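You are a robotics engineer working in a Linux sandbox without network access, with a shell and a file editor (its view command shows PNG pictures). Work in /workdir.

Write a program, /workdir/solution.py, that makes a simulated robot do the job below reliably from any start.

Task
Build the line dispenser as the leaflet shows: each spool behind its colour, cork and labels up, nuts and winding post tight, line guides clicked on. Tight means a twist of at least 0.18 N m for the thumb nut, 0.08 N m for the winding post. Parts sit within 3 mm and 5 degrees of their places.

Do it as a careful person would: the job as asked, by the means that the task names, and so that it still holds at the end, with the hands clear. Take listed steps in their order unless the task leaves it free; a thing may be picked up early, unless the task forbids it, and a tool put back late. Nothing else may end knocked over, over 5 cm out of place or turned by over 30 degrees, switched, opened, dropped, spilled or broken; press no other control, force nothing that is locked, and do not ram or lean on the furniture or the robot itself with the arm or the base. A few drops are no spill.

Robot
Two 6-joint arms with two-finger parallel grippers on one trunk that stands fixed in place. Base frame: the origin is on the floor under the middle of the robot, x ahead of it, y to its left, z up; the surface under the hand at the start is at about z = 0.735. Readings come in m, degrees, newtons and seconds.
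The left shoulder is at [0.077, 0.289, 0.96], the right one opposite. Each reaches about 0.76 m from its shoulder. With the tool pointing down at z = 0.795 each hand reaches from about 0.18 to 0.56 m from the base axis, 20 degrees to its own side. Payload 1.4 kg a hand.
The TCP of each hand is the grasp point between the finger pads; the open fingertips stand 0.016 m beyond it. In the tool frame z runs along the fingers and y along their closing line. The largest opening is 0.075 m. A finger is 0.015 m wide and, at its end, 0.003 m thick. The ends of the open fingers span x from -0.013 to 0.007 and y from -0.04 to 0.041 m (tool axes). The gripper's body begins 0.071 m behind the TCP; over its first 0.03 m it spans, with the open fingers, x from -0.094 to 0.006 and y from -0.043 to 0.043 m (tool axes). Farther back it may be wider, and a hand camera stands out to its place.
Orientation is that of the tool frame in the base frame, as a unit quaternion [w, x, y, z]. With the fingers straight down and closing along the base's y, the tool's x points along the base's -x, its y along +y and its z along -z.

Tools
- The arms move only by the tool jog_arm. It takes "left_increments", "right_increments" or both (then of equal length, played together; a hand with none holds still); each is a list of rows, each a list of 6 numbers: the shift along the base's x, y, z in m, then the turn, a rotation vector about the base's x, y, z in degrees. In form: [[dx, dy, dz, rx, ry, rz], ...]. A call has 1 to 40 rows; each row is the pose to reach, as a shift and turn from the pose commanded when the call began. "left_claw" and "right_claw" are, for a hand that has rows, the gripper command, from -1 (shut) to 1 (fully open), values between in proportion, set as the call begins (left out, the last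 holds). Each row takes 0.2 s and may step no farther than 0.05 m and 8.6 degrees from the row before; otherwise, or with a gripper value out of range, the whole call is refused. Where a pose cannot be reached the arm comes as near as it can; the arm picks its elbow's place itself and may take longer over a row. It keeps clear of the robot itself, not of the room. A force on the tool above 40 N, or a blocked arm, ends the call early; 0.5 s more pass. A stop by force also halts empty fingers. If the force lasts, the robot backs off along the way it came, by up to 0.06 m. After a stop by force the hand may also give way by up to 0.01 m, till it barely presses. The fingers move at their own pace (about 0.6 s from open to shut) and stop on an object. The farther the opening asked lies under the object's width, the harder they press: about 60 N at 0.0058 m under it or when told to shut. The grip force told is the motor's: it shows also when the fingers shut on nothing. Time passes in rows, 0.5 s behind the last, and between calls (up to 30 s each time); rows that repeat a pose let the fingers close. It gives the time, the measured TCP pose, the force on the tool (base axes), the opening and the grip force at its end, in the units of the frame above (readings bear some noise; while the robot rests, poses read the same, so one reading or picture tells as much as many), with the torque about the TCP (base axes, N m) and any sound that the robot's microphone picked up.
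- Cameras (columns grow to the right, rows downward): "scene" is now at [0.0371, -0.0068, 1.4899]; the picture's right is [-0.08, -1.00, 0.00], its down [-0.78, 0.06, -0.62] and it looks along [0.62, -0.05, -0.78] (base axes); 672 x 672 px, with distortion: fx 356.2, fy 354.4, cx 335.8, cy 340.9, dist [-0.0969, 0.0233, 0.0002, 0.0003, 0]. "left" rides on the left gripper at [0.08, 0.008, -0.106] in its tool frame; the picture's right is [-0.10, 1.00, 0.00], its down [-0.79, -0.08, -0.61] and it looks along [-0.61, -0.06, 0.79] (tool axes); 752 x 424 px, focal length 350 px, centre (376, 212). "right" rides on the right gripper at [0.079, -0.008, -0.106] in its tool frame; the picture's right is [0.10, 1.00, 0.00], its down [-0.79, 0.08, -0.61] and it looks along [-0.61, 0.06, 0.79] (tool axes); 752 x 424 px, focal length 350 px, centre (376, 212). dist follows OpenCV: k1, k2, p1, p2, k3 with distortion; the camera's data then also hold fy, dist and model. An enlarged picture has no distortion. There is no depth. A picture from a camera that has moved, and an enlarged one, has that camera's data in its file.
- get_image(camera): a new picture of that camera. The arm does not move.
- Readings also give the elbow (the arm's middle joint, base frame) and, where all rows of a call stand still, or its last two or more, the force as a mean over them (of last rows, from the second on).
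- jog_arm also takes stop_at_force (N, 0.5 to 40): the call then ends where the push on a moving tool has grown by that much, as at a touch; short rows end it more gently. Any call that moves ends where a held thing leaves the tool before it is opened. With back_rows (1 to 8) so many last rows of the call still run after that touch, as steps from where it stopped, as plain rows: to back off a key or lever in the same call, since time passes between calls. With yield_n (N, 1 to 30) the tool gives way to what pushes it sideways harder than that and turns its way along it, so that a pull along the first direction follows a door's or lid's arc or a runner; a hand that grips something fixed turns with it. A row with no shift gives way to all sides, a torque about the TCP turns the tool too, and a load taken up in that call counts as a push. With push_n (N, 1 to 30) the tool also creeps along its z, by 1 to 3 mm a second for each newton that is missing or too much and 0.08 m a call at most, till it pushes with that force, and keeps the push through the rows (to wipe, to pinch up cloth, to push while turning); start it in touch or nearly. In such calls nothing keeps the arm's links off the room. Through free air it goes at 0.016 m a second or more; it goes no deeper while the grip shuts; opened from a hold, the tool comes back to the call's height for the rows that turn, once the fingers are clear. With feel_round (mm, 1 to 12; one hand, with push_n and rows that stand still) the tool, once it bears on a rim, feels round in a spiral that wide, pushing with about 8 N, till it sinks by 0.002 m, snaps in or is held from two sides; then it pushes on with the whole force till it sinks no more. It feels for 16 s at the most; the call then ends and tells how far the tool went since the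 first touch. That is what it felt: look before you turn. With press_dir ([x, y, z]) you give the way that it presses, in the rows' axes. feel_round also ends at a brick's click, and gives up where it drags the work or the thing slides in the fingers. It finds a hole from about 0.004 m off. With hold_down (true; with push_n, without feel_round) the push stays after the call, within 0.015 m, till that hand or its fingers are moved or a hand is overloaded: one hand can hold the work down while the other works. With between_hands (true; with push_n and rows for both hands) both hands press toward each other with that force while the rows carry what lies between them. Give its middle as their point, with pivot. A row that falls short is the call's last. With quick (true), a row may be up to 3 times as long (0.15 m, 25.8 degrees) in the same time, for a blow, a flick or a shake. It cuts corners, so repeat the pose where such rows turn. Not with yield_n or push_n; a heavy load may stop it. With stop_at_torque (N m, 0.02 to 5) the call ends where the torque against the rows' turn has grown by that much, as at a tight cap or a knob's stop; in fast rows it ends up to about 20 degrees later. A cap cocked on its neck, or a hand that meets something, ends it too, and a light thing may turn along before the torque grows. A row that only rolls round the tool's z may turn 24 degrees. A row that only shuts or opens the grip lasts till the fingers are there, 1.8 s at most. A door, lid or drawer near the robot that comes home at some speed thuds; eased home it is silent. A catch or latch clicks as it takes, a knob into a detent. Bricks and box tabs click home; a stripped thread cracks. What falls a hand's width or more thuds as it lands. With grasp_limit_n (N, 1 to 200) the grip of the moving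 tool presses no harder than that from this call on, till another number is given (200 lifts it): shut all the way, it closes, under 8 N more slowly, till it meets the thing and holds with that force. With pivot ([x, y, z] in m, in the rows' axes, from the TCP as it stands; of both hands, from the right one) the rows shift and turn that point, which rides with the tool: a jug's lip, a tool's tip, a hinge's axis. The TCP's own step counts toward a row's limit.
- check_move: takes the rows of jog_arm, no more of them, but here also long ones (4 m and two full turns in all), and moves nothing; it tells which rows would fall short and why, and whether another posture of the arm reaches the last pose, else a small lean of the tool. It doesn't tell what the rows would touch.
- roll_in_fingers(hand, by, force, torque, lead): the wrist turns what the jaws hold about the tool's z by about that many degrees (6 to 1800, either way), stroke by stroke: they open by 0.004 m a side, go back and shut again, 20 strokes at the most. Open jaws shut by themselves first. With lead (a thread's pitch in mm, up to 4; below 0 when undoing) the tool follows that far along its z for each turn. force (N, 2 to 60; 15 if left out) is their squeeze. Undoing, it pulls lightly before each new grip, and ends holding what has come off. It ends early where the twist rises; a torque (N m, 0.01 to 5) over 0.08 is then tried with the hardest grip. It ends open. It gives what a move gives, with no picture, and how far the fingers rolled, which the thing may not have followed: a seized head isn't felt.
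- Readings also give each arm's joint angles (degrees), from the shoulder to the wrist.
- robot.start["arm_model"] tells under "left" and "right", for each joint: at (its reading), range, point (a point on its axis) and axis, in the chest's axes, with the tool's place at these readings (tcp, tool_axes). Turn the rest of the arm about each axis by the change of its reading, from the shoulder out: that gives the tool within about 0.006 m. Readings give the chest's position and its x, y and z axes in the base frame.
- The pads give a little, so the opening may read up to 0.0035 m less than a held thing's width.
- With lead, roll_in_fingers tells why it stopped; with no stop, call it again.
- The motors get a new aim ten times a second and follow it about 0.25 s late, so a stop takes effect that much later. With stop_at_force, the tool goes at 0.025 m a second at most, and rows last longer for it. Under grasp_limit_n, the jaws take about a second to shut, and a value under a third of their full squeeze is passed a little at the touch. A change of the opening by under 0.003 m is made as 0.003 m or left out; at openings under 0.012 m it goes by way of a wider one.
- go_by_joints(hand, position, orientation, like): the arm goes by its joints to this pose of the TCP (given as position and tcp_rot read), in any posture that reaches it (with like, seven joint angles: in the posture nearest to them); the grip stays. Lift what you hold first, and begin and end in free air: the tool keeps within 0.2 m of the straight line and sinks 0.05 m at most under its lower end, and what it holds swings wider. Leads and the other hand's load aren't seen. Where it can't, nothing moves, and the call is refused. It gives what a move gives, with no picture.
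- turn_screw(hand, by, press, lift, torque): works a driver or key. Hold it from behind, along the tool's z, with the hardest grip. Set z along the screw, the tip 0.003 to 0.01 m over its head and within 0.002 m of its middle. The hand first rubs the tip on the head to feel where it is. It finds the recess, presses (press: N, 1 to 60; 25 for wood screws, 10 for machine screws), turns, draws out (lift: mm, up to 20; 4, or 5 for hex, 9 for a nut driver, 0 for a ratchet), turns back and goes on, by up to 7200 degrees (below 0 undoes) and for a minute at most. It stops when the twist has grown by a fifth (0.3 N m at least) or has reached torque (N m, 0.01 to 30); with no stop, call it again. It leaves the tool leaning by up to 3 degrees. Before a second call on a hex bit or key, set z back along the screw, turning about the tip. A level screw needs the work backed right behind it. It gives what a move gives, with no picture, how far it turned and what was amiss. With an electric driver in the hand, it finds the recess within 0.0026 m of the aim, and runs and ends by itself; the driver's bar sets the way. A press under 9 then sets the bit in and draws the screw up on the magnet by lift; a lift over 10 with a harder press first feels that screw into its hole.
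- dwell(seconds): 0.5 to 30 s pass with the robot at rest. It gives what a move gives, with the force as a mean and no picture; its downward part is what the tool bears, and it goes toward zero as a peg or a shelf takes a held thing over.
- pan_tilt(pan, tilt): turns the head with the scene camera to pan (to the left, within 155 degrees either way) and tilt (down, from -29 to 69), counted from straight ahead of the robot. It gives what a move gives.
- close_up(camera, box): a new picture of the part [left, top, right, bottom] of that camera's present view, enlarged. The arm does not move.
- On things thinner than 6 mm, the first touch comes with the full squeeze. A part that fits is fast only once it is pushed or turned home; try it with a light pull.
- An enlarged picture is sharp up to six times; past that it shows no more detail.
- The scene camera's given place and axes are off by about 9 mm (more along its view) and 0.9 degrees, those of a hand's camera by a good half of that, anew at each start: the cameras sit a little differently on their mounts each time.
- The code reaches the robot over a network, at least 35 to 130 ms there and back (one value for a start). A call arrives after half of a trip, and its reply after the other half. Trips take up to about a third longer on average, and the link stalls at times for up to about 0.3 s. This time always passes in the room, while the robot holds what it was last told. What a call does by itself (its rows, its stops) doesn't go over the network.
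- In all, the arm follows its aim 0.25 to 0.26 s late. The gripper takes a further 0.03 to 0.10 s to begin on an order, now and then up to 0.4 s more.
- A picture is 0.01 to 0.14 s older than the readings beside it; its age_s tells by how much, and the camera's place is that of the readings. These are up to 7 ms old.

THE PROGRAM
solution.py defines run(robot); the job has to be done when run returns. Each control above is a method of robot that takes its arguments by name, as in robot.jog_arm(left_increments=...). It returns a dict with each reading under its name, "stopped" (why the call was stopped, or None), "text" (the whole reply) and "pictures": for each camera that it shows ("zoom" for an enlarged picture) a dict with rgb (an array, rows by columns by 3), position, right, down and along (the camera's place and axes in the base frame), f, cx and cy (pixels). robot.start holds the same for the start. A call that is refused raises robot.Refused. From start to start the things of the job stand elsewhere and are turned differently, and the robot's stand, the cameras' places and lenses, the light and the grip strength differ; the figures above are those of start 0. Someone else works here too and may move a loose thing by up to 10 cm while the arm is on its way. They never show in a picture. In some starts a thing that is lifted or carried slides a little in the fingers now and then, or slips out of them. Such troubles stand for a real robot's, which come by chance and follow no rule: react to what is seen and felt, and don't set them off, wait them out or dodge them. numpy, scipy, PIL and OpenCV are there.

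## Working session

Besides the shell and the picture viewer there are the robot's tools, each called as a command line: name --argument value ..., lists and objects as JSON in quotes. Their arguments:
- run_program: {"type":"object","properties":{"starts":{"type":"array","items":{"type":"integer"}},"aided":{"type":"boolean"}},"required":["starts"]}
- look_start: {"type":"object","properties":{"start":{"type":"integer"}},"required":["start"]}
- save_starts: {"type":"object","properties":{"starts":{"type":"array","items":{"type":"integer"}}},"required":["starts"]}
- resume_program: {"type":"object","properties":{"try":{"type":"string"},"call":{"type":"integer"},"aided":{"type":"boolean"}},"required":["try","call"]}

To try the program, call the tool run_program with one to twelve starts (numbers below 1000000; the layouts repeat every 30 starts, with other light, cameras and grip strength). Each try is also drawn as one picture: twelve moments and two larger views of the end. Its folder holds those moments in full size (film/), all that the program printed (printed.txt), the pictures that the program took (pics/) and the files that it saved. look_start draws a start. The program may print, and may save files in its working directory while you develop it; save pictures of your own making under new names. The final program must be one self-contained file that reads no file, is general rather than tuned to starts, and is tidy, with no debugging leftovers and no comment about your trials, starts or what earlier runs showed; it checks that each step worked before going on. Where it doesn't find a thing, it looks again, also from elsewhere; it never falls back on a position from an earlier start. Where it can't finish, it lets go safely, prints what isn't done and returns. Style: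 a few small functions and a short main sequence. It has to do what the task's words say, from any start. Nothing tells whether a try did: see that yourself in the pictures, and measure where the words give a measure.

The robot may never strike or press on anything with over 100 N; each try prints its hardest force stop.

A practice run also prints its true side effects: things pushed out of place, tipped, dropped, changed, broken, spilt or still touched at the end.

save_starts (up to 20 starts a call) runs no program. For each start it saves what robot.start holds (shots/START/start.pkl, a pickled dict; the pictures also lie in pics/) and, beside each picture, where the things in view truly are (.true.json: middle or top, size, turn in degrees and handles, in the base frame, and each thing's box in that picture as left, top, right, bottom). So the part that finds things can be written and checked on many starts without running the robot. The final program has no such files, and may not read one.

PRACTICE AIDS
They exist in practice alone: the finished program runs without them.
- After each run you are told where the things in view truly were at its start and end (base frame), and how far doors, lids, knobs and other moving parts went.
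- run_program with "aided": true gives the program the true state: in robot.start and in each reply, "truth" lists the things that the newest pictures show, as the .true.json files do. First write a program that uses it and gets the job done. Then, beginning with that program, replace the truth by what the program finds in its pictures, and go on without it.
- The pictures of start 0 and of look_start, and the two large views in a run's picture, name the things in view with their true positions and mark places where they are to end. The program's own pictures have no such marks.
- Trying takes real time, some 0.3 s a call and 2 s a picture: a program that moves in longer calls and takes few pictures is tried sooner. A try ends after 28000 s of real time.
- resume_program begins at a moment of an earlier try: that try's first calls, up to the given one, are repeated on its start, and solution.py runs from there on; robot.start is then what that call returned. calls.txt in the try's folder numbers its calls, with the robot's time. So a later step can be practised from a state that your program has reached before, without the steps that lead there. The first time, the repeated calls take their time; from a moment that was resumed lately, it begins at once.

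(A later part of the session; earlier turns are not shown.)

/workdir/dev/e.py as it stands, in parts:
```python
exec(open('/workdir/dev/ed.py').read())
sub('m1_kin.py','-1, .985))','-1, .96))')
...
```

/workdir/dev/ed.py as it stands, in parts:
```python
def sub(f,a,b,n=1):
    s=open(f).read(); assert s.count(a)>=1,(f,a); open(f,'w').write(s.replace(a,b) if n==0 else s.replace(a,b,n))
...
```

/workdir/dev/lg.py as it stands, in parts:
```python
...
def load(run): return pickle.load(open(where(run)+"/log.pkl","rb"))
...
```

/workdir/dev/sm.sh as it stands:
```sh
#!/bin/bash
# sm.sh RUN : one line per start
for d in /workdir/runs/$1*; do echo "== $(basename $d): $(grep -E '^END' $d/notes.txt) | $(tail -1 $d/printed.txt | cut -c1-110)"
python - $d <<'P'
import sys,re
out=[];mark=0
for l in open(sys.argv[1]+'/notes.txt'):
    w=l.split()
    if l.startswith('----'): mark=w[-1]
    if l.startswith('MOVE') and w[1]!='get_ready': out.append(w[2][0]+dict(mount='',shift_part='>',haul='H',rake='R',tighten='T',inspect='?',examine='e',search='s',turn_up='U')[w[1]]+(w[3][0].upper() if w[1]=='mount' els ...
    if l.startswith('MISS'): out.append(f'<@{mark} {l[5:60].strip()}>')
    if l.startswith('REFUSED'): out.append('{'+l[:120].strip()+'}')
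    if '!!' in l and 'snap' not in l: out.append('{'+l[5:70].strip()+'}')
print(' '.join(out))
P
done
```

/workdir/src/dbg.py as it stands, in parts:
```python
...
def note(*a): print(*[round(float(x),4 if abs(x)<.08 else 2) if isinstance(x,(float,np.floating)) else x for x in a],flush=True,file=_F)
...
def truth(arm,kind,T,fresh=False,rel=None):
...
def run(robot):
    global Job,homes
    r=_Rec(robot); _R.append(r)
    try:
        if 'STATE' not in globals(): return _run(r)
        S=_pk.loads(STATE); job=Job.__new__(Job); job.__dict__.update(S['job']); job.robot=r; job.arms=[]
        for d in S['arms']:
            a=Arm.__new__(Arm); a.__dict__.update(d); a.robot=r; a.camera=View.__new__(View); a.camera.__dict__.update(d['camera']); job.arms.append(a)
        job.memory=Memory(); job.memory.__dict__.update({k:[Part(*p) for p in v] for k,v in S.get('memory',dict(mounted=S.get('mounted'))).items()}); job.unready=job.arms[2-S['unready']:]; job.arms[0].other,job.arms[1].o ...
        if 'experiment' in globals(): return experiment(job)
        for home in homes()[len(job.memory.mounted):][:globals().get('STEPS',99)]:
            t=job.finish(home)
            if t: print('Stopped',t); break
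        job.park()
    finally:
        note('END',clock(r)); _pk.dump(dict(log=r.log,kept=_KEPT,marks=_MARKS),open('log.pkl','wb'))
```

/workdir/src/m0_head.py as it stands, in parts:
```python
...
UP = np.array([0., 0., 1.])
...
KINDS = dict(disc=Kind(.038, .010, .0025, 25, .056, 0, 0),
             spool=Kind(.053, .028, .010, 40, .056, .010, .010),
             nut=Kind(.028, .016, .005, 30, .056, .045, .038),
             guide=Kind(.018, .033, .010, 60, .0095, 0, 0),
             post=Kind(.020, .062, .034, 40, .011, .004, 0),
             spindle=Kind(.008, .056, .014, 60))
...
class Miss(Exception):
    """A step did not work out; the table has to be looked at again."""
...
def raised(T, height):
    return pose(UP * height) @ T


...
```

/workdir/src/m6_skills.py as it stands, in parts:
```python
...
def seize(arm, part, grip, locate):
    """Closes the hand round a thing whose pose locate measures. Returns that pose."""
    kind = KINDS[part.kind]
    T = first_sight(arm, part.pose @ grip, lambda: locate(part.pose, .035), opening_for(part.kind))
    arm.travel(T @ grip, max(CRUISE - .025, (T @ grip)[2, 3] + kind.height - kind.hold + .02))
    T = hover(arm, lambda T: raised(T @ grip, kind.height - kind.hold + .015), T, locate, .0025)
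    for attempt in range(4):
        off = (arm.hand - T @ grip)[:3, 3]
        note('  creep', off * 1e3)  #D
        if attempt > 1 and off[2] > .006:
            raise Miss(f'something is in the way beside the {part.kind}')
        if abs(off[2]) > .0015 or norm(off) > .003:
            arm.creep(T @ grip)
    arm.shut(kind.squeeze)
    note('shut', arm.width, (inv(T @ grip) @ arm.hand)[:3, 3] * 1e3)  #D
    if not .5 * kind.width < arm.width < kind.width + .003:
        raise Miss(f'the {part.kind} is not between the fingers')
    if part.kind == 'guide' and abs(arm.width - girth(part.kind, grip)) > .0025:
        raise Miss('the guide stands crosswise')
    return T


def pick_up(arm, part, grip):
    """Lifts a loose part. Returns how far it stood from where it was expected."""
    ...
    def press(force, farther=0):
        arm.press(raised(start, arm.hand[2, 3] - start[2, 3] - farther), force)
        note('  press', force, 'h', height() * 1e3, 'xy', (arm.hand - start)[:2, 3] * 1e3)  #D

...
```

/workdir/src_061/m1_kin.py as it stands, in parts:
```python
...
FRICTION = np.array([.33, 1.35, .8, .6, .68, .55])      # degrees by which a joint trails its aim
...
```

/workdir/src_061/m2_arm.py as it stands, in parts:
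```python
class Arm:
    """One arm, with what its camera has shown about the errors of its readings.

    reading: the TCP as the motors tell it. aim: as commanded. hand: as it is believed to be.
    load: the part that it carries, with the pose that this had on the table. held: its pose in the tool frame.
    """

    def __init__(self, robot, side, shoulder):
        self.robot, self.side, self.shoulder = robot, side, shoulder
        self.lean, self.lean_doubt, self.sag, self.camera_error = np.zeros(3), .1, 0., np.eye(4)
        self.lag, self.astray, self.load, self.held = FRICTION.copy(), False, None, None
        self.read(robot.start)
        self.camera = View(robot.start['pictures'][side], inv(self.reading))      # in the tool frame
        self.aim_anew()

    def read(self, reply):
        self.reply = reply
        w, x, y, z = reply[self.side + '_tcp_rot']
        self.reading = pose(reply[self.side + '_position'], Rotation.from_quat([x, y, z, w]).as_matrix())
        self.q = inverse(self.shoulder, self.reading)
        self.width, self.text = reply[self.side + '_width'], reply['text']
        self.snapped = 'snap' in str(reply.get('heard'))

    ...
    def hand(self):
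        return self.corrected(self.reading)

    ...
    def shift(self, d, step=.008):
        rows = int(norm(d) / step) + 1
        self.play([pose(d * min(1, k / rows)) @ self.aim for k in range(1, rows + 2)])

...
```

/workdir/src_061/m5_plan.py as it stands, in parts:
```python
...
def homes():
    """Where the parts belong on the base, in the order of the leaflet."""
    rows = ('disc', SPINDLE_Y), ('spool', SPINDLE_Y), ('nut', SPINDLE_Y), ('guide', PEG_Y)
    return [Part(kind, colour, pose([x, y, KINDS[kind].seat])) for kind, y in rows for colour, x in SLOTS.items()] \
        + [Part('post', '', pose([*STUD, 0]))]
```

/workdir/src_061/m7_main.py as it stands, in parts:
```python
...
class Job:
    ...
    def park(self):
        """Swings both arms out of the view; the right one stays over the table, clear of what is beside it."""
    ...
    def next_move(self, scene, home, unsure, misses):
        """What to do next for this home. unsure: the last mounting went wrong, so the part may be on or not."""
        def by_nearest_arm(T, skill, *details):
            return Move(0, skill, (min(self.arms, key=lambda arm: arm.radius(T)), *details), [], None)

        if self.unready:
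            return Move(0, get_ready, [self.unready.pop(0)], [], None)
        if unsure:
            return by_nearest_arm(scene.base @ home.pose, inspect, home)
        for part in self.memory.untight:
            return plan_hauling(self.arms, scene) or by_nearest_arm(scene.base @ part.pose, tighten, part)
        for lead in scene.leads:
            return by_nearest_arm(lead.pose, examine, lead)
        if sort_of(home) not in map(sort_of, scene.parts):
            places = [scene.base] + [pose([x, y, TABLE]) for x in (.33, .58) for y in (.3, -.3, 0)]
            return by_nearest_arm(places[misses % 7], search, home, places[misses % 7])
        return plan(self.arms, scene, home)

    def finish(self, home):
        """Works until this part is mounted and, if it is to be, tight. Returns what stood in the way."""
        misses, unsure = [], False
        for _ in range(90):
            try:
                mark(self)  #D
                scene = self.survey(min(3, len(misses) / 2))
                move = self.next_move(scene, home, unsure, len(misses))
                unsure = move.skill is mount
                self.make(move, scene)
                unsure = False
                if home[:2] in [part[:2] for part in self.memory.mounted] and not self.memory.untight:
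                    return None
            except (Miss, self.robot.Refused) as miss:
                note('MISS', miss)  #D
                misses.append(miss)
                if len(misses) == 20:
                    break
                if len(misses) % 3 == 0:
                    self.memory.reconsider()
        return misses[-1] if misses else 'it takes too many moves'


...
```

```bash
cd /workdir/src; cat m4_survey.py m1_kin.py
```

```text
# ---------------------------------------------------------------- the survey

# For each sort of part: its class of colour, its tint, and how far the tint may be off.
LOOKS = {('disc', ''): ('brown', (-.25, .42, .5), (.35, .1, .14)),
         ('spool', 'blue'): ('blue', (-.75, -.3, -.46), (.5, .2, .2)),
         ('spool', 'yellow'): ('yellow', (-.5, .28, 1.1), (.5, .12, .35)),
         ('spool', 'brown'): ('brown', (-.95, .42, .3), (.45, .14, .15)),
         ('nut', ''): ('yellow', (-.5, .37, .95), (.55, .12, .25)),
         ('guide', ''): ('black', (-1.25, .13, .09), (.4, .12, .12)),
         ('post', ''): ('pale', (0, .15, .16), (.35, .07, .08))}
CELL = .004
FIELD = grid(np.arange(.1, 1, CELL), np.arange(-.9, .9, CELL), [TABLE]).reshape(225, -1, 3)


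def panorama(robot, correction):
    """One view of the whole table, joined from two enlarged pictures."""
    left, right = (robot.close_up(camera='scene', box=box)['pictures']['zoom']
                   for box in ([40, 150, 360, 470], [312, 150, 632, 470]))
    scale, (height, width) = left['f'] / right['f'], left['rgb'].shape[:2]
    shift = [left[k] - scale * right[k] for k in ('cx', 'cy')]
    rgb = cv2.warpAffine(right['rgb'], np.c_[scale * np.eye(2), shift], (int(shift[0] + scale * width), height),
                         borderMode=cv2.BORDER_REPLICATE)
    rgb[:, :width] = left['rgb']
    return View(dict(left, rgb=rgb), correction)


def without_specks(mask, size):
    disc = cv2.getStructuringElement(cv2.MORPH_ELLIPSE, (int(size / CELL) | 1,) * 2)
    return cv2.morphologyEx(np.uint8(mask), cv2.MORPH_OPEN, disc) > 0


def table_top(view):
    """The cells of FIELD that lie on the table, and those of them that show it bare."""
    bare = view.classes(FIELD)['table']
    broad = without_specks(bare, .03)
    columns = np.flatnonzero(broad[FIELD[:, 0, 0] > .45].mean(0) > .2)
    if len(columns) < 50:
        raise Miss('the table is not to be seen')
    rows = np.flatnonzero(broad[:, columns].mean(1) > .4)
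    top = np.zeros_like(bare)
    top[rows[0]:rows[-1], columns[0]:columns[-1]] = True
    return top, top & bare


def off_base(base, points):
    """How far the points lie beside the base; below zero over it."""
    return np.max(abs(apply(inv(base), points)[..., :2]) - BASE_HALF, -1)


def resting(base, point, yaw=0, overhang=0):
    """The pose under this point on the base or, farther beside that than overhang, on the table."""
    return upright([*point[:2], BASE_TOP if off_base(base, point) < overhang else TABLE], yaw)


def likeness(view, part, score, lenient=False):
    """The score of a part's outline, less what its colour speaks against it."""
    sort, lies = sort_of(part), part.kind in FALLS
    _, tint, spread = LOOKS[sort]
    leeway = 1 + 5 * lies if sort[0] == 'disc' else 1 + (lies or lenient)          # a disc is steel below
    return score - .08 * np.sum(((tint_of(view, part.kind, part.pose) - tint) / spread / leeway) ** 2)


def how_it_lies(wide, close, sort, place):
    """The part of this sort that two views show near a place, whichever way it lies; or None."""
    rough, found = [], []
    for kind in [sort[0]] + [name for name, fall in FALLS.items() if fall.kind == sort[0]]:
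        for sector in (0,) if kind in ROUND else range(0, 360, 96):
            T = match_part(wide, kind, place, .028, range(sector, sector + 96, 12), .002)[1]
            T = match_part(wide, kind, T, .002, (-4, 0, 4))[1]
            rough.append((evidence(wide, kind, T), kind, T))
    for _, kind, T in sorted(rough, key=lambda entry: -entry[0])[:28]:
        T = match_part(close, kind, T, .003, range(-6, 7, 3), .0006)[1]
        T = fit(close, kind, T, [.003, .003, .005, .1, .1, .1], (8, 5, 3))[0]
        foot, part = T @ lie(kind), Part(kind, sort[1], T)
        weight = max(0, evidence(close, kind, T)) * likeness(close, part, 1, lenient=True) * (1 - norm(T[:2, 2]) / 4)
        faced = unit(apply(inv(foot), close.eye))[2]
        if sort[0] in FACED and shows_top(close, sort[0], foot) != (faced > 0):
            weight *= 1 - abs(faced) * (.2 if sort[0] == 'nut' else .55)
        found.append((weight * (1 if kind in FALLS else 1.7 if kind == 'post' else 1.15), part))      # most stand
    weight, part = max(found, key=lambda entry: entry[0])
    score = likeness(close, part, match_part(close, part.kind, part.pose, 0)[0], lenient=True)
    note('LIES', part.kind, score, weight, heading(part.pose[:3, 0]))  #D
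    foot = part.pose @ lie(part.kind)
    if abs(foot[2, 2]) > .975:
        part = Part(fallen(sort[0], 180 * (foot[2, 2] < 0)), sort[1], upright(foot[:3, 3], heading(foot[:3, 0])))
    return part if score > .45 and weight > 8 else None


def sightings(view, base, top, sorts):
    """Everything on the table or the base that looks like a standing part of these sorts, the likeliest first."""
    found, steps = [], np.arange(-.02, .021, .004)
    within_reach = np.min(norm((FIELD[:, :, None] - SHOULDERS)[..., :2], axis=-1), -1) < .765
    for tile in FIELD[::10, ::10][(top & within_reach)[::10, ::10]]:
        tile = resting(base, tile)[:3, 3]
        for kind, colour in sorts:
            around = grid(steps, steps, [KINDS[kind].height * .6]) + tile
            if view.classes(around)[LOOKS[kind, colour][0]].sum() >= 4:
                T = match_part(view, kind, pose(tile), .02, range(0, 180, 30), .002)[1]
                score, T = match_part(view, kind, T, .003, range(-20, 21, 5))
                part = Part(kind, colour, T)
                found.append((likeness(view, part, score) - .15 * (off_base(base, T[:3, 3]) < .01), part))
    return sorted(found, key=lambda entry: -entry[0])


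class Memory:
    """What has been found out so far.

    mounted: the homes that are filled. untight: those of them whose part has yet to be tightened.
    examined: loose parts as seen from close by. false: places where none was.
    suspect: parts that may have fallen over. orderly: for each sort, the survey's colours when none had.
    """

    def __init__(self):
        self.mounted, self.untight, self.examined, self.false, self.suspect, self.orderly = [], [], [], [], [], {}

    def forget(self, part):
        self.examined = [other for other in self.examined if not same(part, other)]

    def trust(self, sort):
        self.suspect = [part for part in self.suspect if sort_of(part) != sort]

    def reconsider(self):
        """Has everything examined anew, in case a wrong finding is what stands in the way."""
        self.suspect, self.examined, self.false = self.suspect + self.examined, [], []


class Scene:
    """Where the base and the loose parts are, and how much room there is on the table.

    leads: where parts may lie that have to be examined.
    whim: by how much chance may sway the choice of a hold, so that a failed move isn't merely repeated.
    reserve: how much farther than needed the arm has to be able to reach.
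    """

    def __init__(self, view, wanted, memory, whim):
        self.top, bare = table_top(view)
        score, self.base = match_base(view, pose([.48, 0, BASE_TOP]), .36, range(0, 360, 4))
        if score < .01:
            raise Miss('the base is not to be seen')
        self.memory, self.whim, self.parts, self.leads = memory, whim, list(memory.examined), []
        self.reserve = .007 + min(.03, .02 * whim) * np.random.random()
        self.right_edge = FIELD[self.top][:, 1].min()
        fixed = without_specks(self.top & ~bare & (off_base(self.base, FIELD) > .015), .085)
        self.clearing = CELL * (distance_transform_edt(self.top & ~fixed) - distance_transform_edt(fixed))
        missing, faint = self.add(view, wanted)
        for sort in dict.fromkeys(wanted):
            self.leads += self.doubts(view, sort, missing[sort])
        self.leads += [part for part in faint if missing[part[:2]]][:3]

    def is_new(self, view, part, others=()):
        known = self.fixtures() + self.parts + [other for other in self.memory.false if other[:2] == part[:2]]
        return not any(same(part, other) or covers(view, part, other) for other in known + list(others))

    def add(self, view, wanted):
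        """Adds the wanted parts that stand in this view. Returns those still missing, and faint sightings."""
        missing, faint = Counter(wanted) - Counter(map(sort_of, self.parts)), []
        for score, part in sightings(view, self.base, self.top, list(missing)):
            if score > .25 and missing[part[:2]] > 0 and self.is_new(view, part, faint):
                (self.parts if score > .4 else faint).append(part)
                missing[part[:2]] -= score > .4
        return missing, faint

    def doubts(self, view, sort, missing):
        """Where parts of this sort may lie fallen, from what has changed since they all stood."""
        memory, parts = self.memory, [part for part in self.parts if sort_of(part) == sort]
        change = np.float32(norm(view.tint - memory.orderly.get(sort, view.tint), axis=-1) > .12)
        suspect, leads = [part for part in memory.suspect if sort_of(part) == sort], []
        for part in parts if suspect else ():
            changed = np.any(sample(change, view.pixels(apply(part.pose, hull(part.kind) * .6))))
            if (changed or among(part, suspect)) and not among(part, memory.examined):
                leads.append(part)
        if missing or suspect:
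            leads += self.patches(view, sort, sample(change, view.pixels(FIELD + .01 * UP)) > .5, 0 if missing else .2)
        if not (missing or leads or any(part.kind in FALLS for part in parts)):
            memory.orderly[sort] = view.tint
            memory.trust(sort)
        return leads

    def patches(self, view, sort, mask, least=0):
        """Patches in this mask of FIELD that no known thing accounts for, those most like this sort first.

        least: the share of the sort's colour that they have to show.
        """
        shown = view.classes(FIELD + .01 * UP)
        coloured = shown[LOOKS[sort][0]] | shown['grey'] & (sort[0] == 'disc')
        mask = mask & ~shown['table'] & (distance_transform_edt(self.top) * CELL > .015)
        mask = cv2.morphologyEx(np.uint8(mask), cv2.MORPH_OPEN, np.ones((2, 2)))
        for part in self.fixtures() + self.parts:
            for height in (0, .5, 1) if part.kind != 'spindle' else ():
                middle = apply(part.pose, UP * height * KINDS[part.kind].height)
                off = norm(np.cross(unit(FIELD + .01 * UP - view.eye), middle - view.eye), axis=-1)
                mask[off < KINDS[part.kind].width / 2 + .003] = 0
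        count, labels = cv2.connectedComponents(mask)
        found = []
        for patch in (labels == label for label in range(1, count)):
            if 6 <= patch.sum() <= 400:
                part = Part(*sort, resting(self.base, FIELD[patch].mean(0)))
                found.append((np.sum(coloured[patch]) / (patch.sum() + 10), part))
        return [part for share, part in sorted(found, key=lambda entry: -entry[0])
                if share >= least and not among(part, self.memory.false)]

    def fixtures(self):
        """The spindles and what has been mounted so far."""
        spindles = [Part('spindle', colour, pose([x, SPINDLE_Y, 0])) for colour, x in SLOTS.items()]
        return [part._replace(pose=self.base @ part.pose) for part in spindles + self.memory.mounted]

    def room(self, points):
        """Distance from the table's edge and from large things that have to stay; below zero over those."""
        cells = np.int32((points - FIELD[0, 0])[..., :2] / CELL + .5)
        i, j = np.moveaxis(np.clip(cells, 0, np.array(FIELD.shape[:2]) - 1), -1, 0)
        return self.clearing[i, j]


def same(part, other):
    return sort_of(part) == sort_of(other) and norm((part.pose - other.pose)[:2, 3]) < .022


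def among(part, others):
    return any(same(part, other) for other in others)


def covers(view, part, other):
    """Whether the two are seen in the same place."""
    ways = [unit(apply(p.pose, UP * KINDS[p.kind].height / 2) - view.eye) for p in (part, other)]
    apart = norm(np.cross(*ways)) * norm(part.pose[:3, 3] - view.eye)
    return apart < .33 * (KINDS[part.kind].width + KINDS[other.kind].width)

# ---------------------------------------------------------------- the arm

SHOULDERS = np.array([[.06, .3, .96], [.06, -.3, .96]])       # left, right
# Each joint: its axis, and its place in the frame of the joint before it.
JOINT_AXES = np.eye(3)[[2, 1, 1, 1, 0, 2]]
JOINT_PLACES = np.array([[0, 0, 0], [.02, 0, 0], [0, 0, .264], [-.06, 0, .245], [0, 0, .074], [0, 0, 0]])
TCP = np.array([.044, 0, .1663])
LOWEST = np.array([-110, -80, 33, -84, -80, -112])
HIGHEST = np.array([110, 112, 168, 78, 80, 112])
STIFFNESS = np.radians([80, 80, 80, 10, 10, 10])        # N m per degree
FRICTION = np.array([.33, 1.35, .8, .6, .68, .55])      # degrees by which a joint trails its aim
RUN_UP = np.array([1.5, 4.5, 3.5, 2.8, 2.2, 2.2])       # degrees that take up this slack for certain


def forward(shoulder, q):
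    """Pose of the TCP and its Jacobian at the joint angles q."""
    p, R, places, axes = shoulder, np.eye(3), [], []
    for axis, place, angle in zip(JOINT_AXES, JOINT_PLACES, q):
        p, R = p + R @ place, R @ rot(axis * angle)
        places.append(p)
        axes.append(R @ axis)
    p = p + R @ TCP
    return pose(p, R), np.vstack([np.cross(axes, p - places).T, np.transpose(axes)])


def inverse(shoulder, T):
    """Joint angles for a pose of the TCP; the elbow is nearly straight where it is too far."""
    wrist = apply(T, -TCP) - shoulder
    turn = heading(wrist)
    R = rot(-UP * turn) @ T[:3, :3]
    pitch = np.arctan2(R[0, 2], R[2, 2]) % (2 * np.pi)
    x, z = np.array([norm(wrist[:2]) - JOINT_PLACES[1, 0], wrist[2]]) \
        - JOINT_PLACES[4, 2] * np.array([np.sin(pitch), np.cos(pitch)])
    upper, fore = norm(JOINT_PLACES[2:4], axis=1)
    bend = np.arccos(np.clip((x * x + z * z - upper ** 2 - fore ** 2) / (2 * upper * fore), -1, .96))
    lift = np.arctan2(x, z) - np.arctan2(fore * np.sin(bend), upper + fore * np.cos(bend))
    bend -= np.arctan2(JOINT_PLACES[3, 0], JOINT_PLACES[3, 2])
    return np.r_[turn, np.degrees([lift, bend, pitch - lift - bend, -np.arcsin(R[1, 2]),
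                                   np.arctan2(R[1, 0], R[1, 1])])]
```

```bash
cd /workdir/src; cat m5_plan.py
```

```text
# ---------------------------------------------------------------- planning

# A move that could be made. blockers: loose parts in its way. zone: the points that it needs free.
Move = namedtuple('Move', 'cost skill details blockers zone')
# A way to hold a part: the hand's pose in the frame of the part, and the part's pose.
Hold = namedtuple('Hold', 'cost grip pose blockers zone')
UPRIGHT_REACH = .21, .445         # how near to its shoulder and how far a hand can work upright
TILTS = (0, 10, -10, -20, 20, 26, 32, 37, 42)
FLATTEST = 68                     # the tilt up to which only the fingertip touches what it draws along
FINGER_END = np.array([[.007, 0, .016], [-.013, 0, .016]])
LANDMARKS = np.vstack([rectangle(-BASE_HALF, BASE_HALF, .01)[0]] + [
    rectangle((x - LABEL_HALF, LABEL_Y[0]), (x + LABEL_HALF, LABEL_Y[1]), .005)[0] for x in SLOTS.values()])
NOWHERE = np.zeros((0, 3))
TRAILING = .08          # the base turns about its middle as if its weight lay this far out


def cheapest(options):
    return min(filter(None, options), key=lambda option: option.cost, default=None)


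@lru_cache
def gripper(opening):
    """Points on the fingers, the gripper's body, its camera and the wrist, in the tool frame."""
    fingers = [[x, side * (opening / 2 + y), .016 - .081 * t]
               for t in np.linspace(0, 1, 9) for side in (-1, 1) for y in (0, .003 + .023 * t)
               for x in np.linspace(-.013 - .081 * t, .007, int(3 + 8 * t))]
    heels = grid([-.094], (-opening / 2 - .01, opening / 2 + .01), [-.042])
    body = grid(np.linspace(-.094, .006, 9), np.linspace(-.043, .043, 8), (-.071, -.101))
    box = np.linspace(-1, 1, 5)
    camera = grid(box, box, box) * [.024, .03, .024] @ rot([0, 37, 0]) + [.08, 0, -.106]
    wrist = grid((-.03, .03), (-.03, .03)) - TCP
    return np.vstack([fingers, heels, body, camera, wrist])


def opening_for(kind):
    return min(.075, KINDS[kind].width + .02)


def girth(kind, grip):
    """How wide a part is between the pads."""
    return GUIDE_BODY[1] if kind == 'guide' and abs(grip[1, 1]) > .7 else KINDS[kind].width


def grip_on(kind, tilt=0, yaw=0):
    """The hand's pose in the frame of a part that it holds between its pads."""
    R = facing(yaw, tilt)
    height = KINDS[kind].hold - min(FINGER_END @ R[2])
    contact = .014 if 'spool' in kind else .005 if 'disc' in kind else .008       # from the fingertips
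    return pose((R @ [.002, 0, contact - .016]) * [1, 1, 0] + UP * height, R)


@lru_cache
def hull(kind):
    """Points round the rims of a part."""
    if kind in FALLS:
        return apply(lie(kind), hull(FALLS[kind].kind))
    profile = np.divide(PROFILES[kind], 1e3)
    return np.vstack([rot(UP * a) @ [radius, 0, z] for a in range(0, 360, 45) for radius, z in profile])


def tipping(kind, tilt, yaw, angle):
    """A grip for raising a part's end toward x by this angle, and the part's pose when it has been."""
    grip, tipped = grip_on(kind, tilt, yaw), pose(0, rot([0, -angle, 0]))
    tipped[2, 3] = -apply(tipped, hull(kind))[:, 2].min()
    lack = max(0, .003 - apply(tipped @ grip, FINGER_END)[:, 2].min())
    return pose(lack * tipped[2, :3] * [1, 1, 0]) @ grip, tipped


def headroom(points, parts):
    """By how much the points have to be raised to pass well over the table and over the parts near them."""
    floor = np.full(len(points), TABLE + .03)
    for part in parts:
        width, height = KINDS[part.kind][:2]
        near = norm(points[:, :2] - part.pose[:2, 3], axis=1) < width / 2 + .02
        floor[near] = np.maximum(floor[near], part.pose[2, 3] + height + .02)
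    return np.max(floor - points[:, 2])


def gaps(points, parts):
    """How near the points come to each part, from the side or from above."""
    sizes = np.reshape([KINDS[part.kind][:2] for part in parts], (-1, 2))
    d = points[:, None] - np.reshape([part.pose[:3, 3] for part in parts], (-1, 3))
    return np.maximum(norm(d[..., :2], axis=-1) - sizes[:, 0] / 2, d[..., 2] - sizes[:, 1]).min(0, initial=1)


def crowding(scene, points, own, fixed=None):
    """What it costs to have the gripper at these points, and the loose parts that are in its way."""
    if points[:, 0].min() < TRUNK:
        return np.inf, []
    points = points[points[:, 2] < .83]
    floor = np.where(off_base(scene.base, points) < .003, BASE_TOP, TABLE)
    floor[(scene.room(points) < .005) & (norm(points - own[:3, 3], axis=1) > .07)] = TABLE + .025
    fixed, loose = ([part for part in parts if norm(part.pose[:3, 3] - own[:3, 3]) > .002]
                    for parts in (scene.fixtures() if fixed is None else fixed, scene.parts))
    near_fixed, near_loose = gaps(points, fixed), gaps(points, loose)
    if np.any(points[:, 2] < floor) or np.any(near_fixed < .001):
        return np.inf, []
    blockers = [part for part, gap in zip(loose, near_loose) if gap < .004]
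    return np.sum(np.clip(1 - np.r_[near_fixed, near_loose] / .015, 0, 1)) + 3 * len(blockers), blockers


def blindness(arm, base, hand):
    """From 0 to 1: how little of the base's rim and labels the camera sees past the fingers from this pose."""
    u, v = (arm.camera.pixels(apply(inv(hand) @ base, LANDMARKS)) - arm.camera.centre).T / arm.camera.f
    seen = (abs(u) < 1.05) & (abs(v) < .59) & (v < .6 * abs(u) - .12)
    return max(0, 1 - seen.sum() / 50)


def best_hold(arm, scene, kind, T, grip, pin=False, free=False):
    """The best of the ways in which the hand can be round a part at T, loose or on its pin, or None.

    With free, the part may be turned any way.
    """
    azimuth, size, across = arm.azimuth(T), KINDS[kind], heading(-grip[:3, 0])
    shape = gripper(girth(kind, grip) + .008 if pin else opening_for(kind))
    margin = pose(rot(UP * azimuth) @ [scene.reserve, 0, max(.03, size.pin - size.seat + .006 if pin else 0)])
    yaws = azimuth - across + np.array([0, 20, -20, 40, -40, 65, -65, 90, -90]) if free or kind in ROUND \
        else heading(T[:3, 0]) + np.array([0, 180] if kind == 'guide' else [0])
    holds = []
    for yaw in yaws:
        hand = upright(T[:3, 3], yaw) @ grip
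        slack = arm.slack(margin @ hand)
        if slack > 0 and arm.slack(hand) > 0:
            points = apply(hand, shape)
            cost, blockers = crowding(scene, points, T)
            if norm(points[:, :2] - arm.other.hand[:2, 3], axis=1).min() < .125:
                continue
            cost += 4 * np.arccos(min(1, -grip[2, 2])) + abs(wrap(yaw + across - azimuth)) / 150 \
                + max(0, 1 - slack / 8) + scene.whim * np.random.random()
            if pin:
                cost += 3 * blindness(arm, scene.base, raised(hand, size.pin - size.seat + .006))
            if cost < np.inf:
                holds.append(Hold(cost, grip, upright(T[:3, 3], yaw), blockers, points[points[:, 2] < .8]))
    return cheapest(holds)


def holds_on(arms, scene, part, tilts):
    """Every arm and manner of grip that can take the part, with the best hold of that manner."""
    for arm in arms:
        for tilt in tilts:
            for across in (0,) if part.kind in ROUND else (0, 90) if part.kind == 'guide' else (0, 180):
                hold = best_hold(arm, scene, part.kind, part.pose, grip_on(part.kind, tilt, across))
                if hold:
                    yield arm, hold


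def plan_mounting(arms, scene, part, home):
    """Taking the part straight to its home, which is given in the frame of the base."""
    moves = []
    for arm, source in holds_on(arms, scene, part, (0, 5, 10, 15)):
        target = best_hold(arm, scene, part.kind, scene.base @ home.pose, source.grip, pin=True)
        if target:
            moves.append(Move(source.cost + target.cost, mount,
                              (arm, part._replace(pose=source.pose), source.grip,
                               home._replace(pose=inv(scene.base) @ target.pose)),
                              source.blockers + target.blockers, np.vstack([source.zone, target.zone])))
    return cheapest(moves)


def free_spots(scene, part, zone):
    """Places on the bare table for the part, those that are near it, roomy and handy for an arm first."""
    spots = FIELD[::5, ::5].reshape(-1, 3)
    reach = norm((spots[:, None] - SHOULDERS)[..., :2], axis=-1).min(1)
    taken = np.vstack([zone] + [other.pose[:3, 3] for other in scene.parts])
    room = np.min([scene.room(spots), off_base(scene.base, spots), spots[:, 0] - TRUNK - .02,
                   KDTree(taken[:, :2]).query(spots[:, :2])[0] - .02], 0)
    cost = norm(spots - part.pose[:3, 3], axis=1) + 6 * np.maximum(0, .065 - room) \
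        + 3 * np.maximum(0, reach - .42) + 4 * np.maximum(0, TRUNK + .12 - spots[:, 0])
    order = np.argsort(cost)
    return spots[order[((room > KINDS[part.kind].width / 2 + .022) & (abs(reach - .36) < .12))[order]]]


def plan_shifting(arms, scene, part, zone=NOWHERE, then=None):
    """Setting the part down outside the zone; with then, where that finds a move for it."""
    for arm, source in sorted(holds_on(arms, scene, part, TILTS), key=lambda entry: entry[1].cost)[:4]:
        for spot in free_spots(scene, part, zone):
            for turn in (0,) if part.kind in ROUND else (0, 45, -45, 90, -90, 180):
                T = upright(spot, arm.azimuth(pose(spot)) + turn)
                target = best_hold(arm, scene, part.kind, T, source.grip)
                if target and not target.blockers and (not then or then(part._replace(pose=target.pose))):
                    return Move(source.cost + 3, shift_part, (arm, part._replace(pose=source.pose), source.grip,
                                                              target.pose), source.blockers, source.zone)
    return None


def plan_righting(arms, scene, part):
    """Turning a fallen part upright, or an overturned one onto its rim; a few degrees it falls by itself."""
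    tip, spots, moves = FALLS[part.kind].tip, free_spots(scene, part, NOWHERE)[::3], []
    needed = tip if tip <= 110 else tip - 90
    for arm, angle, sign in product(arms, (needed, needed - 7, needed - 14), (1, -1)):
        for lean in {42, 36} if angle > 55 else {0, angle // 2, min(angle, 40)}:
            grip, tipped = tipping(part.kind, sign * lean, 180 * (sign > 0), angle)
            source = angle - lean < 56 and best_hold(arm, scene, part.kind, part.pose, grip)
            targets = (best_hold(arm, scene, part.kind, pose(spot), tipped @ grip, free=True) for spot in spots)
            target = source and next((hold for hold in targets if hold and not hold.blockers), None)
            if target:
                cost = source.cost + target.cost + (needed - angle) / 4 + 5 * norm((target.pose - part.pose)[:2, 3])
                moves.append(Move(cost + 10, turn_up, (arm, part._replace(pose=source.pose), grip,
                                                       target.pose @ tipped), source.blockers, source.zone))
    return cheapest(moves)


def rake_on(arm, part, tilt, roll):
    """The pose of the shut hand with its tip on the middle of a part's top."""
    R = facing(arm.azimuth(part.pose), tilt) @ rot(UP * roll)
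    return pose(apply(part.pose, UP * KINDS[part.kind].height) - R @ [-.003, .005 * np.sin(np.radians(roll)), .015], R)


def plan_raking(arms, scene, part):
    """Drawing a part that can't be gripped with a fingertip: a far one nearer, a flat one toward more room."""
    arm, at, moves = min(arms, key=lambda arm: arm.radius(part.pose)), part.pose[:3, 3], []
    if arm.radius(part.pose) > .6:
        pull = rot(UP * arm.azimuth(part.pose))[:, 0] * min(-.03, .615 - arm.radius(part.pose))
        tilts, rolls = range(FLATTEST, 47, -4), (90, -90)
    elif part.kind in ('guide', 'post'):
        return None
    else:
        others = [other for other in scene.fixtures() + scene.parts if norm(other.pose[:3, 3] - at) > .002]

        def room(pull):
            way = at + np.outer((.4, .7, 1), pull)
            walls = np.minimum(abs(scene.room(way)), abs(off_base(scene.base, way)))
            return np.minimum(walls, gaps(way, others).min(initial=.05)).sum() + scene.whim * np.random.random() / 100

        pull = max((rot(UP * a)[:, 0] * .035 for a in range(0, 360, 20)), key=room)
        tilts, rolls = (-15, 10, 30, 48), range(-100, 101, 25)
    for tilt, roll in product(tilts, rolls):
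        hand = rake_on(arm, part, tilt, roll)
        points = np.vstack([apply(hand, gripper(.004)) + pull * t for t in (0, .33, .67, 1)])
        cost, blockers = crowding(scene, points, part.pose)
        cost += abs(tilt) / 15 + 8 + 20 * (arm.slack(pose(-.012 * unit(pull)) @ hand) < 0) * (FLATTEST - tilt)
        if cost < np.inf:
            moves.append(Move(cost, rake, (arm, part, tilt, roll, pull), blockers, points[points[:, 2] < .8]))
    return cheapest(moves)


def awkwardness(base, margin=0):
    """How far the pins of the base lie from where a hand can work upright, and how many hand-overs it takes."""
    pins = apply(base, [(x, y, 0) for y in (PEG_Y, SPINDLE_Y) for x in SLOTS.values()] + [(*STUD, 0)])
    reach = norm((pins[:, None] - SHOULDERS)[..., :2], axis=-1)
    beyond = np.max([UPRIGHT_REACH[0] - reach.min(1), reach.min(1) - UPRIGHT_REACH[1], TRUNK + .11 - pins[:, 0]], 0)
    far = np.r_[reach[3:6, 0] - .5, reach[3:6, 0] - .5, reach[3:6, 1] - .5, reach[[0, 1, 2, 6], 1] - .46]
    return np.maximum(0, beyond + margin), np.clip(far / .04, 0, 1).sum()


def drawn(base, handle, d):
    """The pose of the base after its point handle has been drawn by the short way d."""
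    lever = base[:3, :3] @ handle
    turn = np.degrees(np.cross(lever, d)[2] / (TRAILING ** 2 + lever[:2] @ lever[:2]))
    base = upright(0, turn) @ base
    return pose(apply(upright(0, -turn) @ base, handle) + d - base[:3, :3] @ handle, base[:3, :3])


def pulls(arm, scene, handle, hold, direction):
    """The hauls, longer and longer, that draw the base by this handle in one direction."""
    rim = np.vstack([rectangle(-BASE_HALF, BASE_HALF, .03)[0], grid((-1, 1), (-1, 1)) * [*BASE_HALF, 0]])
    at, least_room = apply(inv(scene.base), handle.pose[:3, 3]), min(.025, scene.room(apply(scene.base, rim)).min())
    loose = [part for part in scene.parts if off_base(scene.base, part.pose[:3, 3]) > 0]
    feet = np.reshape([part.pose[:3, 3] for part in loose], (-1, 3))
    margins = np.minimum([KINDS[part.kind].width / 2 + .025 for part in loose], off_base(scene.base, feet) - .002)
    base, zone, blocked = scene.base, [hold.zone], np.zeros(len(loose), bool)
    for length in np.arange(.02, .37, .02):
        base = drawn(base, at, .02 * direction)
        T = pose(apply(base, at))
        hand = upright(T[:3, 3], heading(hold.pose[:3, 0]) + arm.azimuth(T) - arm.azimuth(hold.pose)) @ hold.grip
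        points = apply(hand, gripper(opening_for(handle.kind)))
        nearest, points = points[:, 0].min(), points[points[:, 2] < .82]
        fixed = [part._replace(pose=base @ inv(scene.base) @ part.pose) for part in scene.fixtures()
                 if norm(part.pose[:2, 3] - handle.pose[:2, 3]) > .002]
        if scene.room(apply(base, rim)).min() < least_room or arm.slack(hand) < 0 or nearest < TRUNK \
                or gaps(points, fixed).min() < .004:
            return
        blocked = blocked | (off_base(base, feet) < margins) | (gaps(points, loose) < .006)
        zone.append(apply(base, rim))
        beyond, handovers = awkwardness(base, .012)
        yield Move(100 * beyond.sum() + handovers / 2 + blocked.sum() + hold.cost / 2 + length * 3 + 1, haul,
                   (arm, handle._replace(pose=hold.pose), hold.grip, np.clip(length, .03, .11) * direction),
                   [part for part, hit in zip(loose, blocked) if hit], np.vstack(zone))


def plan_hauling(arms, scene):
    """Drawing the base to a handier place, or None where it lies well enough; once built on, it is rather left."""
    beyond, handovers = awkwardness(scene.base, .012)
    needed = beyond.max() > (.032 if scene.memory.mounted and scene.whim < 1 else .02)
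    if not needed and (scene.memory.mounted or handovers < 5):
        return None
    handles = {part.colour: part for part in scene.fixtures() if part.kind in ('spindle', 'spool', 'nut')}
    moves = []
    for arm in arms:
        for handle in handles.values():
            hold = cheapest(hold for _, hold in holds_on([arm], scene, handle, TILTS[4:]))
            for angle in range(80, 281, 10) if hold else ():        # pushed away, the base would dig in
                moves += pulls(arm, scene, handle, hold, rot(UP * (arm.azimuth(handle.pose) + angle))[:, 0])
    best = cheapest(moves)
    return best if best and best.cost < 100 * beyond.sum() + handovers / 2 + 2 * needed else None


def plan(arms, scene, home):
    """The next move toward having a part in this home."""
    def direct(part):
        return plan_righting(arms, scene, part) if part.kind in FALLS else plan_mounting(arms, scene, part, home)

    parts = [part for part in scene.parts if sort_of(part) == sort_of(home)]
    stuck = [part for part in parts if part.kind in FALLS and scene.whim > 1 + 8 * np.random.random()]
    move = plan_hauling(arms, scene) or cheapest(plan_raking(arms, scene, part) for part in stuck) \
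        or cheapest(map(direct, parts)) \
        or cheapest(plan_shifting(arms, scene, part, then=direct) for part in parts) \
        or cheapest(plan_raking(arms, scene, part) for part in parts)
    zone = NOWHERE
    for _ in range(4):
        if not move or not move.blockers:
            break
        zone = np.vstack([zone, move.zone])
        move = cheapest(plan_shifting(arms, scene, part, zone) or plan_raking(arms, scene, part)
                        for part in move.blockers)
    if not move or move.blockers:
        raise Miss('there is no way to get at it')
    return move


def homes():
    """Where the parts belong on the base, in the order of the leaflet."""
    rows = ('disc', SPINDLE_Y), ('spool', SPINDLE_Y), ('nut', SPINDLE_Y), ('guide', PEG_Y)
    return [Part(kind, colour, pose([x, y, KINDS[kind].seat])) for kind, y in rows for colour, x in SLOTS.items()] \
        + [Part('post', '', pose([*STUD, 0]))]
```

```bash
cd /workdir; for r in 044 045 046 047 048 050 054 055 063; do bash dev/sm.sh $r 2>/dev/null; done | grep -o ".\{0,110\}[lr]?g.\{0,30\}" | cut -c1-200; grep -h -B12 "sits" runs/063_start48[01]/notes.txt | grep -A9 -B3 "press 8" | head -60 | cut -c1-140
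```

```text
e force on the tool passed i} {907 heard: pop} <@879 stopped in row 4 (right hand): the force on the tool pa> r?g reg rG {973 stopped in row 3 
e force on the tool passed i} {976 heard: pop} <@946 stopped in row 3 (right hand): the force on the tool pa> r?g reg rG {1042 stopped in row 3
 (right hand): the arm was blocked; the comm} <@1015 stopped in row 3 (right hand): the arm was blocked; the> r?g reg rG {1108 stopped in row 1
 it sank and bears again, or is} l>s lS lS rN lTn rN rTn rN rTn rG <@884 the guide does not sit in its place> l?g reg rG <@946 the guide does n
ot sit in its place> r?g rG rP rTp
, or is} rG {933 right hand out of reach, approached as far as the arm can: ro} <@925 a pose is out of reach> l?g reg rG {992 stopped in row 4 
lHs lD lD l>d rHs rD lS lRs lRs l>s lS lS rN lTn rN rTn rN rTn rG <@751 the guide is not where it was> l?g reg rG rG rG lHn rP rTp
  off [-0.14 -0.75  1.32] [-0.12 -0.07  0.05]
lined T-est [ 0.6   0.33 -0.32] tilt 1 yaw 0.0
  press 3 h 0.81 xy [-1.   0.9]
  press 8 h -0.49 xy [-1.2  0.6]
  !! 1081 heard: snap
  press 12 h -1.89 xy [-1.6  1. ]
base 118 [344.28  -1.81] -72.41 lean [-0.74 -0.15] sag -4.94
guide score 0.77 116 moved [-0.32  0.13 -1.04] [-0.64 -0.3   0.42]
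sits [-0.22 -0.27 -1.04] T-est [ 1.2  -0.68  0.54] tilt 0 yaw 1.0
--
  off [ 1.84 -0.15 -1.07] [ 0.07  0.08 -0.05]
base 131 [347.19   1.83] -72.3 lean [-0.59 -0.39] sag -2.42
  off [1.39 0.42 0.27] [ 0.06 -0.2  -0.04]
--
  off [ 0.52 -0.51 -1.04] [-0.23 -0.11 -0.21]
lined T-est [1.41 0.03 0.03] tilt 1 yaw 0.0
  press 3 h 1.57 xy [-0.7 -0.2]
  press 8 h -0.23 xy [-1.   0.1]
  press 12 h -0.73 xy [-1.2 -0.2]
  !! 1149 heard: snap
  press 16 h -1.93 xy [-1.09 -0.5 ]
base 98 [356.78   4.5 ] -72.26 lean [-0.42 -1.03] sag -0.4
guide score 0.83 112 moved [ 0.25 -0.52 -1.69] [1.04 0.02 0.3 ]
sits [ 0.57  0.08 -1.69] T-est [ 0.3  -0.27  1.19] tilt 0 yaw 0.0
--
shut 0.0115 [ 1.25 -0.25  1.93]
base 198 [356.6    4.44] -72.33 lean [-0.16 -1.04] sag -1.1
--
  off [ 0.63 -0.08 -0.39] [-0.1   0.08  0.1 ]
lined T-est [ 2.59 -0.08  2.39] tilt 1 yaw 0.0
  press 3 h 4.41 xy [0.3 1.1]
  press 8 h 3.62 xy [0.2 1.9]
  !! 888 heard: snap
  press 12 h -3.58 xy [-0.4  2.7]
base 92 [387.63 156.53] -120.27 lean [0.08 0.52] sag -0.11
guide score 0.84 124 moved [ 0.53  0.43 -2.14] [-0.93 -0.35 -0.78]
sits [-0.63  0.24 -2.14] T-est [ 1.36 -0.84  1.64] tilt 0 yaw 0.0
--
base 108 [384.25 158.3 ] -120.17 lean [0.39 0.5 ] sag 0.2
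  off [-0.73  0.06 -0.81] [0.11 0.16 0.02]
lined T-est [ 1.96 -0.55  3.81] tilt 1 yaw 0.0
  press 3 h 3.9 xy [0.2 0.3]
  press 8 h 2.79 xy [0.2 1.2]
  press 12 h 2.5 xy [-0.   1.2]
  press 16 h 2.1 xy [0.1 1.7]
  !! 945 heard: snap
  !! 945 stopped in row 1 (left hand): it sank and bears again, or is held from two sides; the commanded pose is now the measured one
  felt h -3.45 [  0.49  -1.49 -18.2 ] 18 True [-0.1, 0.8, 4.2]
base 145 [383.91 157.03] -120.4 lean [0.25 0.55] sag -0.0084
guide score 0.84 121 moved [ 0.55  0.48 -1.93] [-1.01 -0.38 -0.41]
sits [-0.69  0.23 -1.93] T-est [ 1.03 -0.4   1.43] tilt 0 yaw 0.0
--
--
  off [-0.35  0.31  0.5 ] [ 0.04  0.07 -0.04]
lined T-est [ 1.95 -0.38 -1.5 ] tilt 0 yaw 0.0
  press 3 h 2.59 xy [ 0.49 -0.  ]
  press 8 h 1.39 xy [-0.41  0.1 ]
  press 12 h 0.69 xy [-0.91 -0.1 ]
  !! 978 heard: snap
  press 16 h -0.91 xy [-0.91 -0.  ]
```

```bash
cd /workdir/src; cp -r /workdir/src /workdir/src_063; grep -n "snapped" m*.py; python - <<'E'
exec(open('/workdir/dev/ed.py').read())
sub('m2_arm.py',"""held: its pose in the tool frame.
    \"\"\"""","""held: its pose in the tool frame.
    snapped: whether a snap has been heard since it last picked something up.
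    \"\"\"""")
E
grep -n "snapped" m2_arm.py; grep -n "mark\|MOVE" ../runs/063_start480/notes.txt | tail -14 | cut -c1-120
```

```text
m2_arm.py:24:        self.snapped = 'snap' in str(reply.get('heard'))
m2_arm.py:95:                if 'torque grew' in self.text or 'feel_round' in options or self.snapped:
m6_skills.py:291:        if height() > kind.pin - .004 and not arm.snapped:
m6_skills.py:295:                if not arm.snapped and in_line():
m6_skills.py:297:            return arm.snapped
m6_skills.py:312:    note('  felt h', height() * 1e3, (arm.hand - start)[:3, 3] * 1e3, round(arm.reply['time'] - t0), arm.snapped, arm.reply[arm.side + '_wrist_force'])  #D
8:    snapped: whether a snap has been heard since it last picked something up.
25:        self.snapped = 'snap' in str(reply.get('heard'))
96:                if 'torque grew' in self.text or 'feel_round' in options or self.snapped:
615:---- mark 899
617:MOVE mount right nut  [ 395. -173.] 21 tilt 0 nut brown [68. 28.] 106
641:---- mark 929
643:MOVE tighten right nut brown [68. 28.] 106
668:---- mark 1056
670:MOVE mount right guide  [ 537. -223.] 80 tilt 0 guide blue [-92.  -24.1] -180
694:---- mark 1088
696:MOVE mount right guide  [ 513.63 -272.63] 65 tilt 0 guide yellow [-12.  -24.1] -180
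726:---- mark 1126
728:MOVE mount right guide  [ 492. -324.] 75 tilt 0 guide brown [ 68.  -24.1] 0
751:---- mark 1156
753:MOVE mount right post  [ 482. -374.] -10 tilt 0 post  [120.4 -36. ] 101
776:---- mark 1186
778:MOVE tighten right post  [120.4 -36. ] 101
```

```bash
cd /workdir/src; python - <<'E'
exec(open('/workdir/dev/ed.py').read())
sub('m2_arm.py',"    snapped: whether a snap has been heard since it last picked something up.\n","    snapped: whether a snap was heard in its last move. clicked: whether one was since it began to mount a part.\n")
sub('m2_arm.py',"self.lag, self.astray, self.load, self.held = FRICTION.copy(), False, None, None","self.lag, self.astray, self.clicked, self.load, self.held = FRICTION.copy(), False, False, None, None")
sub('m2_arm.py',"        self.snapped = 'snap' in str(reply.get('heard'))\n","        self.snapped = 'snap' in str(reply.get('heard'))\n        self.clicked |= self.snapped\n")
sub('m6_skills.py',"""    kind = KINDS[part.kind]
    off = pick_up(arm, part, grip)
    over_pin""","""    kind, arm.clicked = KINDS[part.kind], False
    off = pick_up(arm, part, grip)
    over_pin""")
sub('m7_main.py','''"""What to do next for this home. unsure: the last mounting went wrong, so the part may be on or not."""''',
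 '''"""What to do next for this home. unsure: an arm whose mounting went wrong, so the part may be on or not."""''')
sub('m7_main.py',"        if unsure:\n","        if unsure and (home.kind != 'guide' or unsure.clicked):\n")
sub('m7_main.py',"misses, unsure = [], False","misses, unsure = [], None")
sub('m7_main.py',"unsure = move.skill is mount\n","unsure = move.details[0] if move.skill is mount else None\n")
sub('m7_main.py',"                unsure = False\n","                unsure = None\n")
sub('dbg.py',"a=Arm.__new__(Arm); a.__dict__.update(d);","a=Arm.__new__(Arm); a.clicked=False; a.__dict__.update(d);")
E
cat > x12.py <<'E'

def experiment(job):
    global push_on
    real=push_on; todo=[1,0,1,0,1]
    def flaky(arm,base,spiral):
        if arm.load.kind!='guide' or not todo or not todo.pop(0): return real(arm,base,spiral)
        start=arm.hand; h=(inv(base)@arm.hand@arm.held)[2,3]
        arm.shift(UP*(KINDS['guide'].pin-.004-h),.003)
        arm.press(raised(start,arm.hand[2,3]-start[2,3]),3)
        note('LEFT ON PEG',arm.clicked,truth(arm,'guide',arm.hand@arm.held,True))
        arm.load=None
        raise Miss('it has slipped out of the fingers')
    push_on=flaky
    for home in homes()[len(job.memory.mounted):-1]: note('RESULT',job.finish(home))
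    job.park()
E
python mk.py dev 063_start480 1056 x=x12.py
```

```text
1926 lines
```

resume_program --try "063_start480" --call 1056 --aided true

```text
start 480: the program ran to its end; ended at 2346 s after 305 calls; force stops 0; side effects: none; picture: runs/064_start480/film.png
truly, at the start (base frame, m): dispenser base middle [0.594, 0.046, 0.769], turned -77.0 degrees; brake disc middle [0.441, 0.266, 0.74], turned 13.0 degrees; suture spool middle [0.656, 0.267, 0.749], turned -114.0 degrees; brake disc middle [0.447, -0.003, 0.74], turned -73.0 degrees; suture spool middle [0.602, 0.354, 0.749], turned -99.0 degrees; brake disc middle [0.571, 0.278, 0.74], turned 177.0 degrees; suture spool middle [0.49, 0.338, 0.749], turned -89.0 degrees; thumb nut middle [0.626, -0.243, 0.747], turned -24.0 degrees; line guide middle [0.544, -0.207, 0.755], turned -106.0 degrees; thumb nut middle [0.597, -0.307, 0.747], turned -24.0 degrees; line guide middle [0.523, -0.254, 0.755], turned -126.0 degrees; thumb nut middle [0.569, -0.371, 0.747], turned -24.0 degrees; line guide middle [0.501, -0.301, 0.755], turned -109.0 degrees; winding post middle [0.485, -0.35, 0.77], turned -24.0 degrees; fittings tray middle [0.55, -0.291, 0.74], turned -114.0 degrees
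truly, at the end (base frame, m): dispenser base middle [0.35, 0.006, 0.769], turned -69.0 degrees; suture spool middle [0.342, 0.102, 0.771], turned -176.0 degrees; suture spool middle [0.372, 0.027, 0.771], turned -125.0 degrees; suture spool middle [0.4, -0.047, 0.771], turned -147.0 degrees; thumb nut middle [0.401, -0.048, 0.793], turned -27.0 degrees; line guide middle [0.294, 0.082, 0.763], turned 111.0 degrees; thumb nut middle [0.372, 0.027, 0.793], turned 30.0 degrees; line guide middle [0.323, 0.008, 0.763], turned 111.0 degrees; thumb nut middle [0.343, 0.101, 0.793], turned 51.0 degrees; line guide middle [0.352, -0.067, 0.763], turned -69.0 degrees; winding post middle [0.482, -0.369, 0.77], turned -19.0 degrees
```

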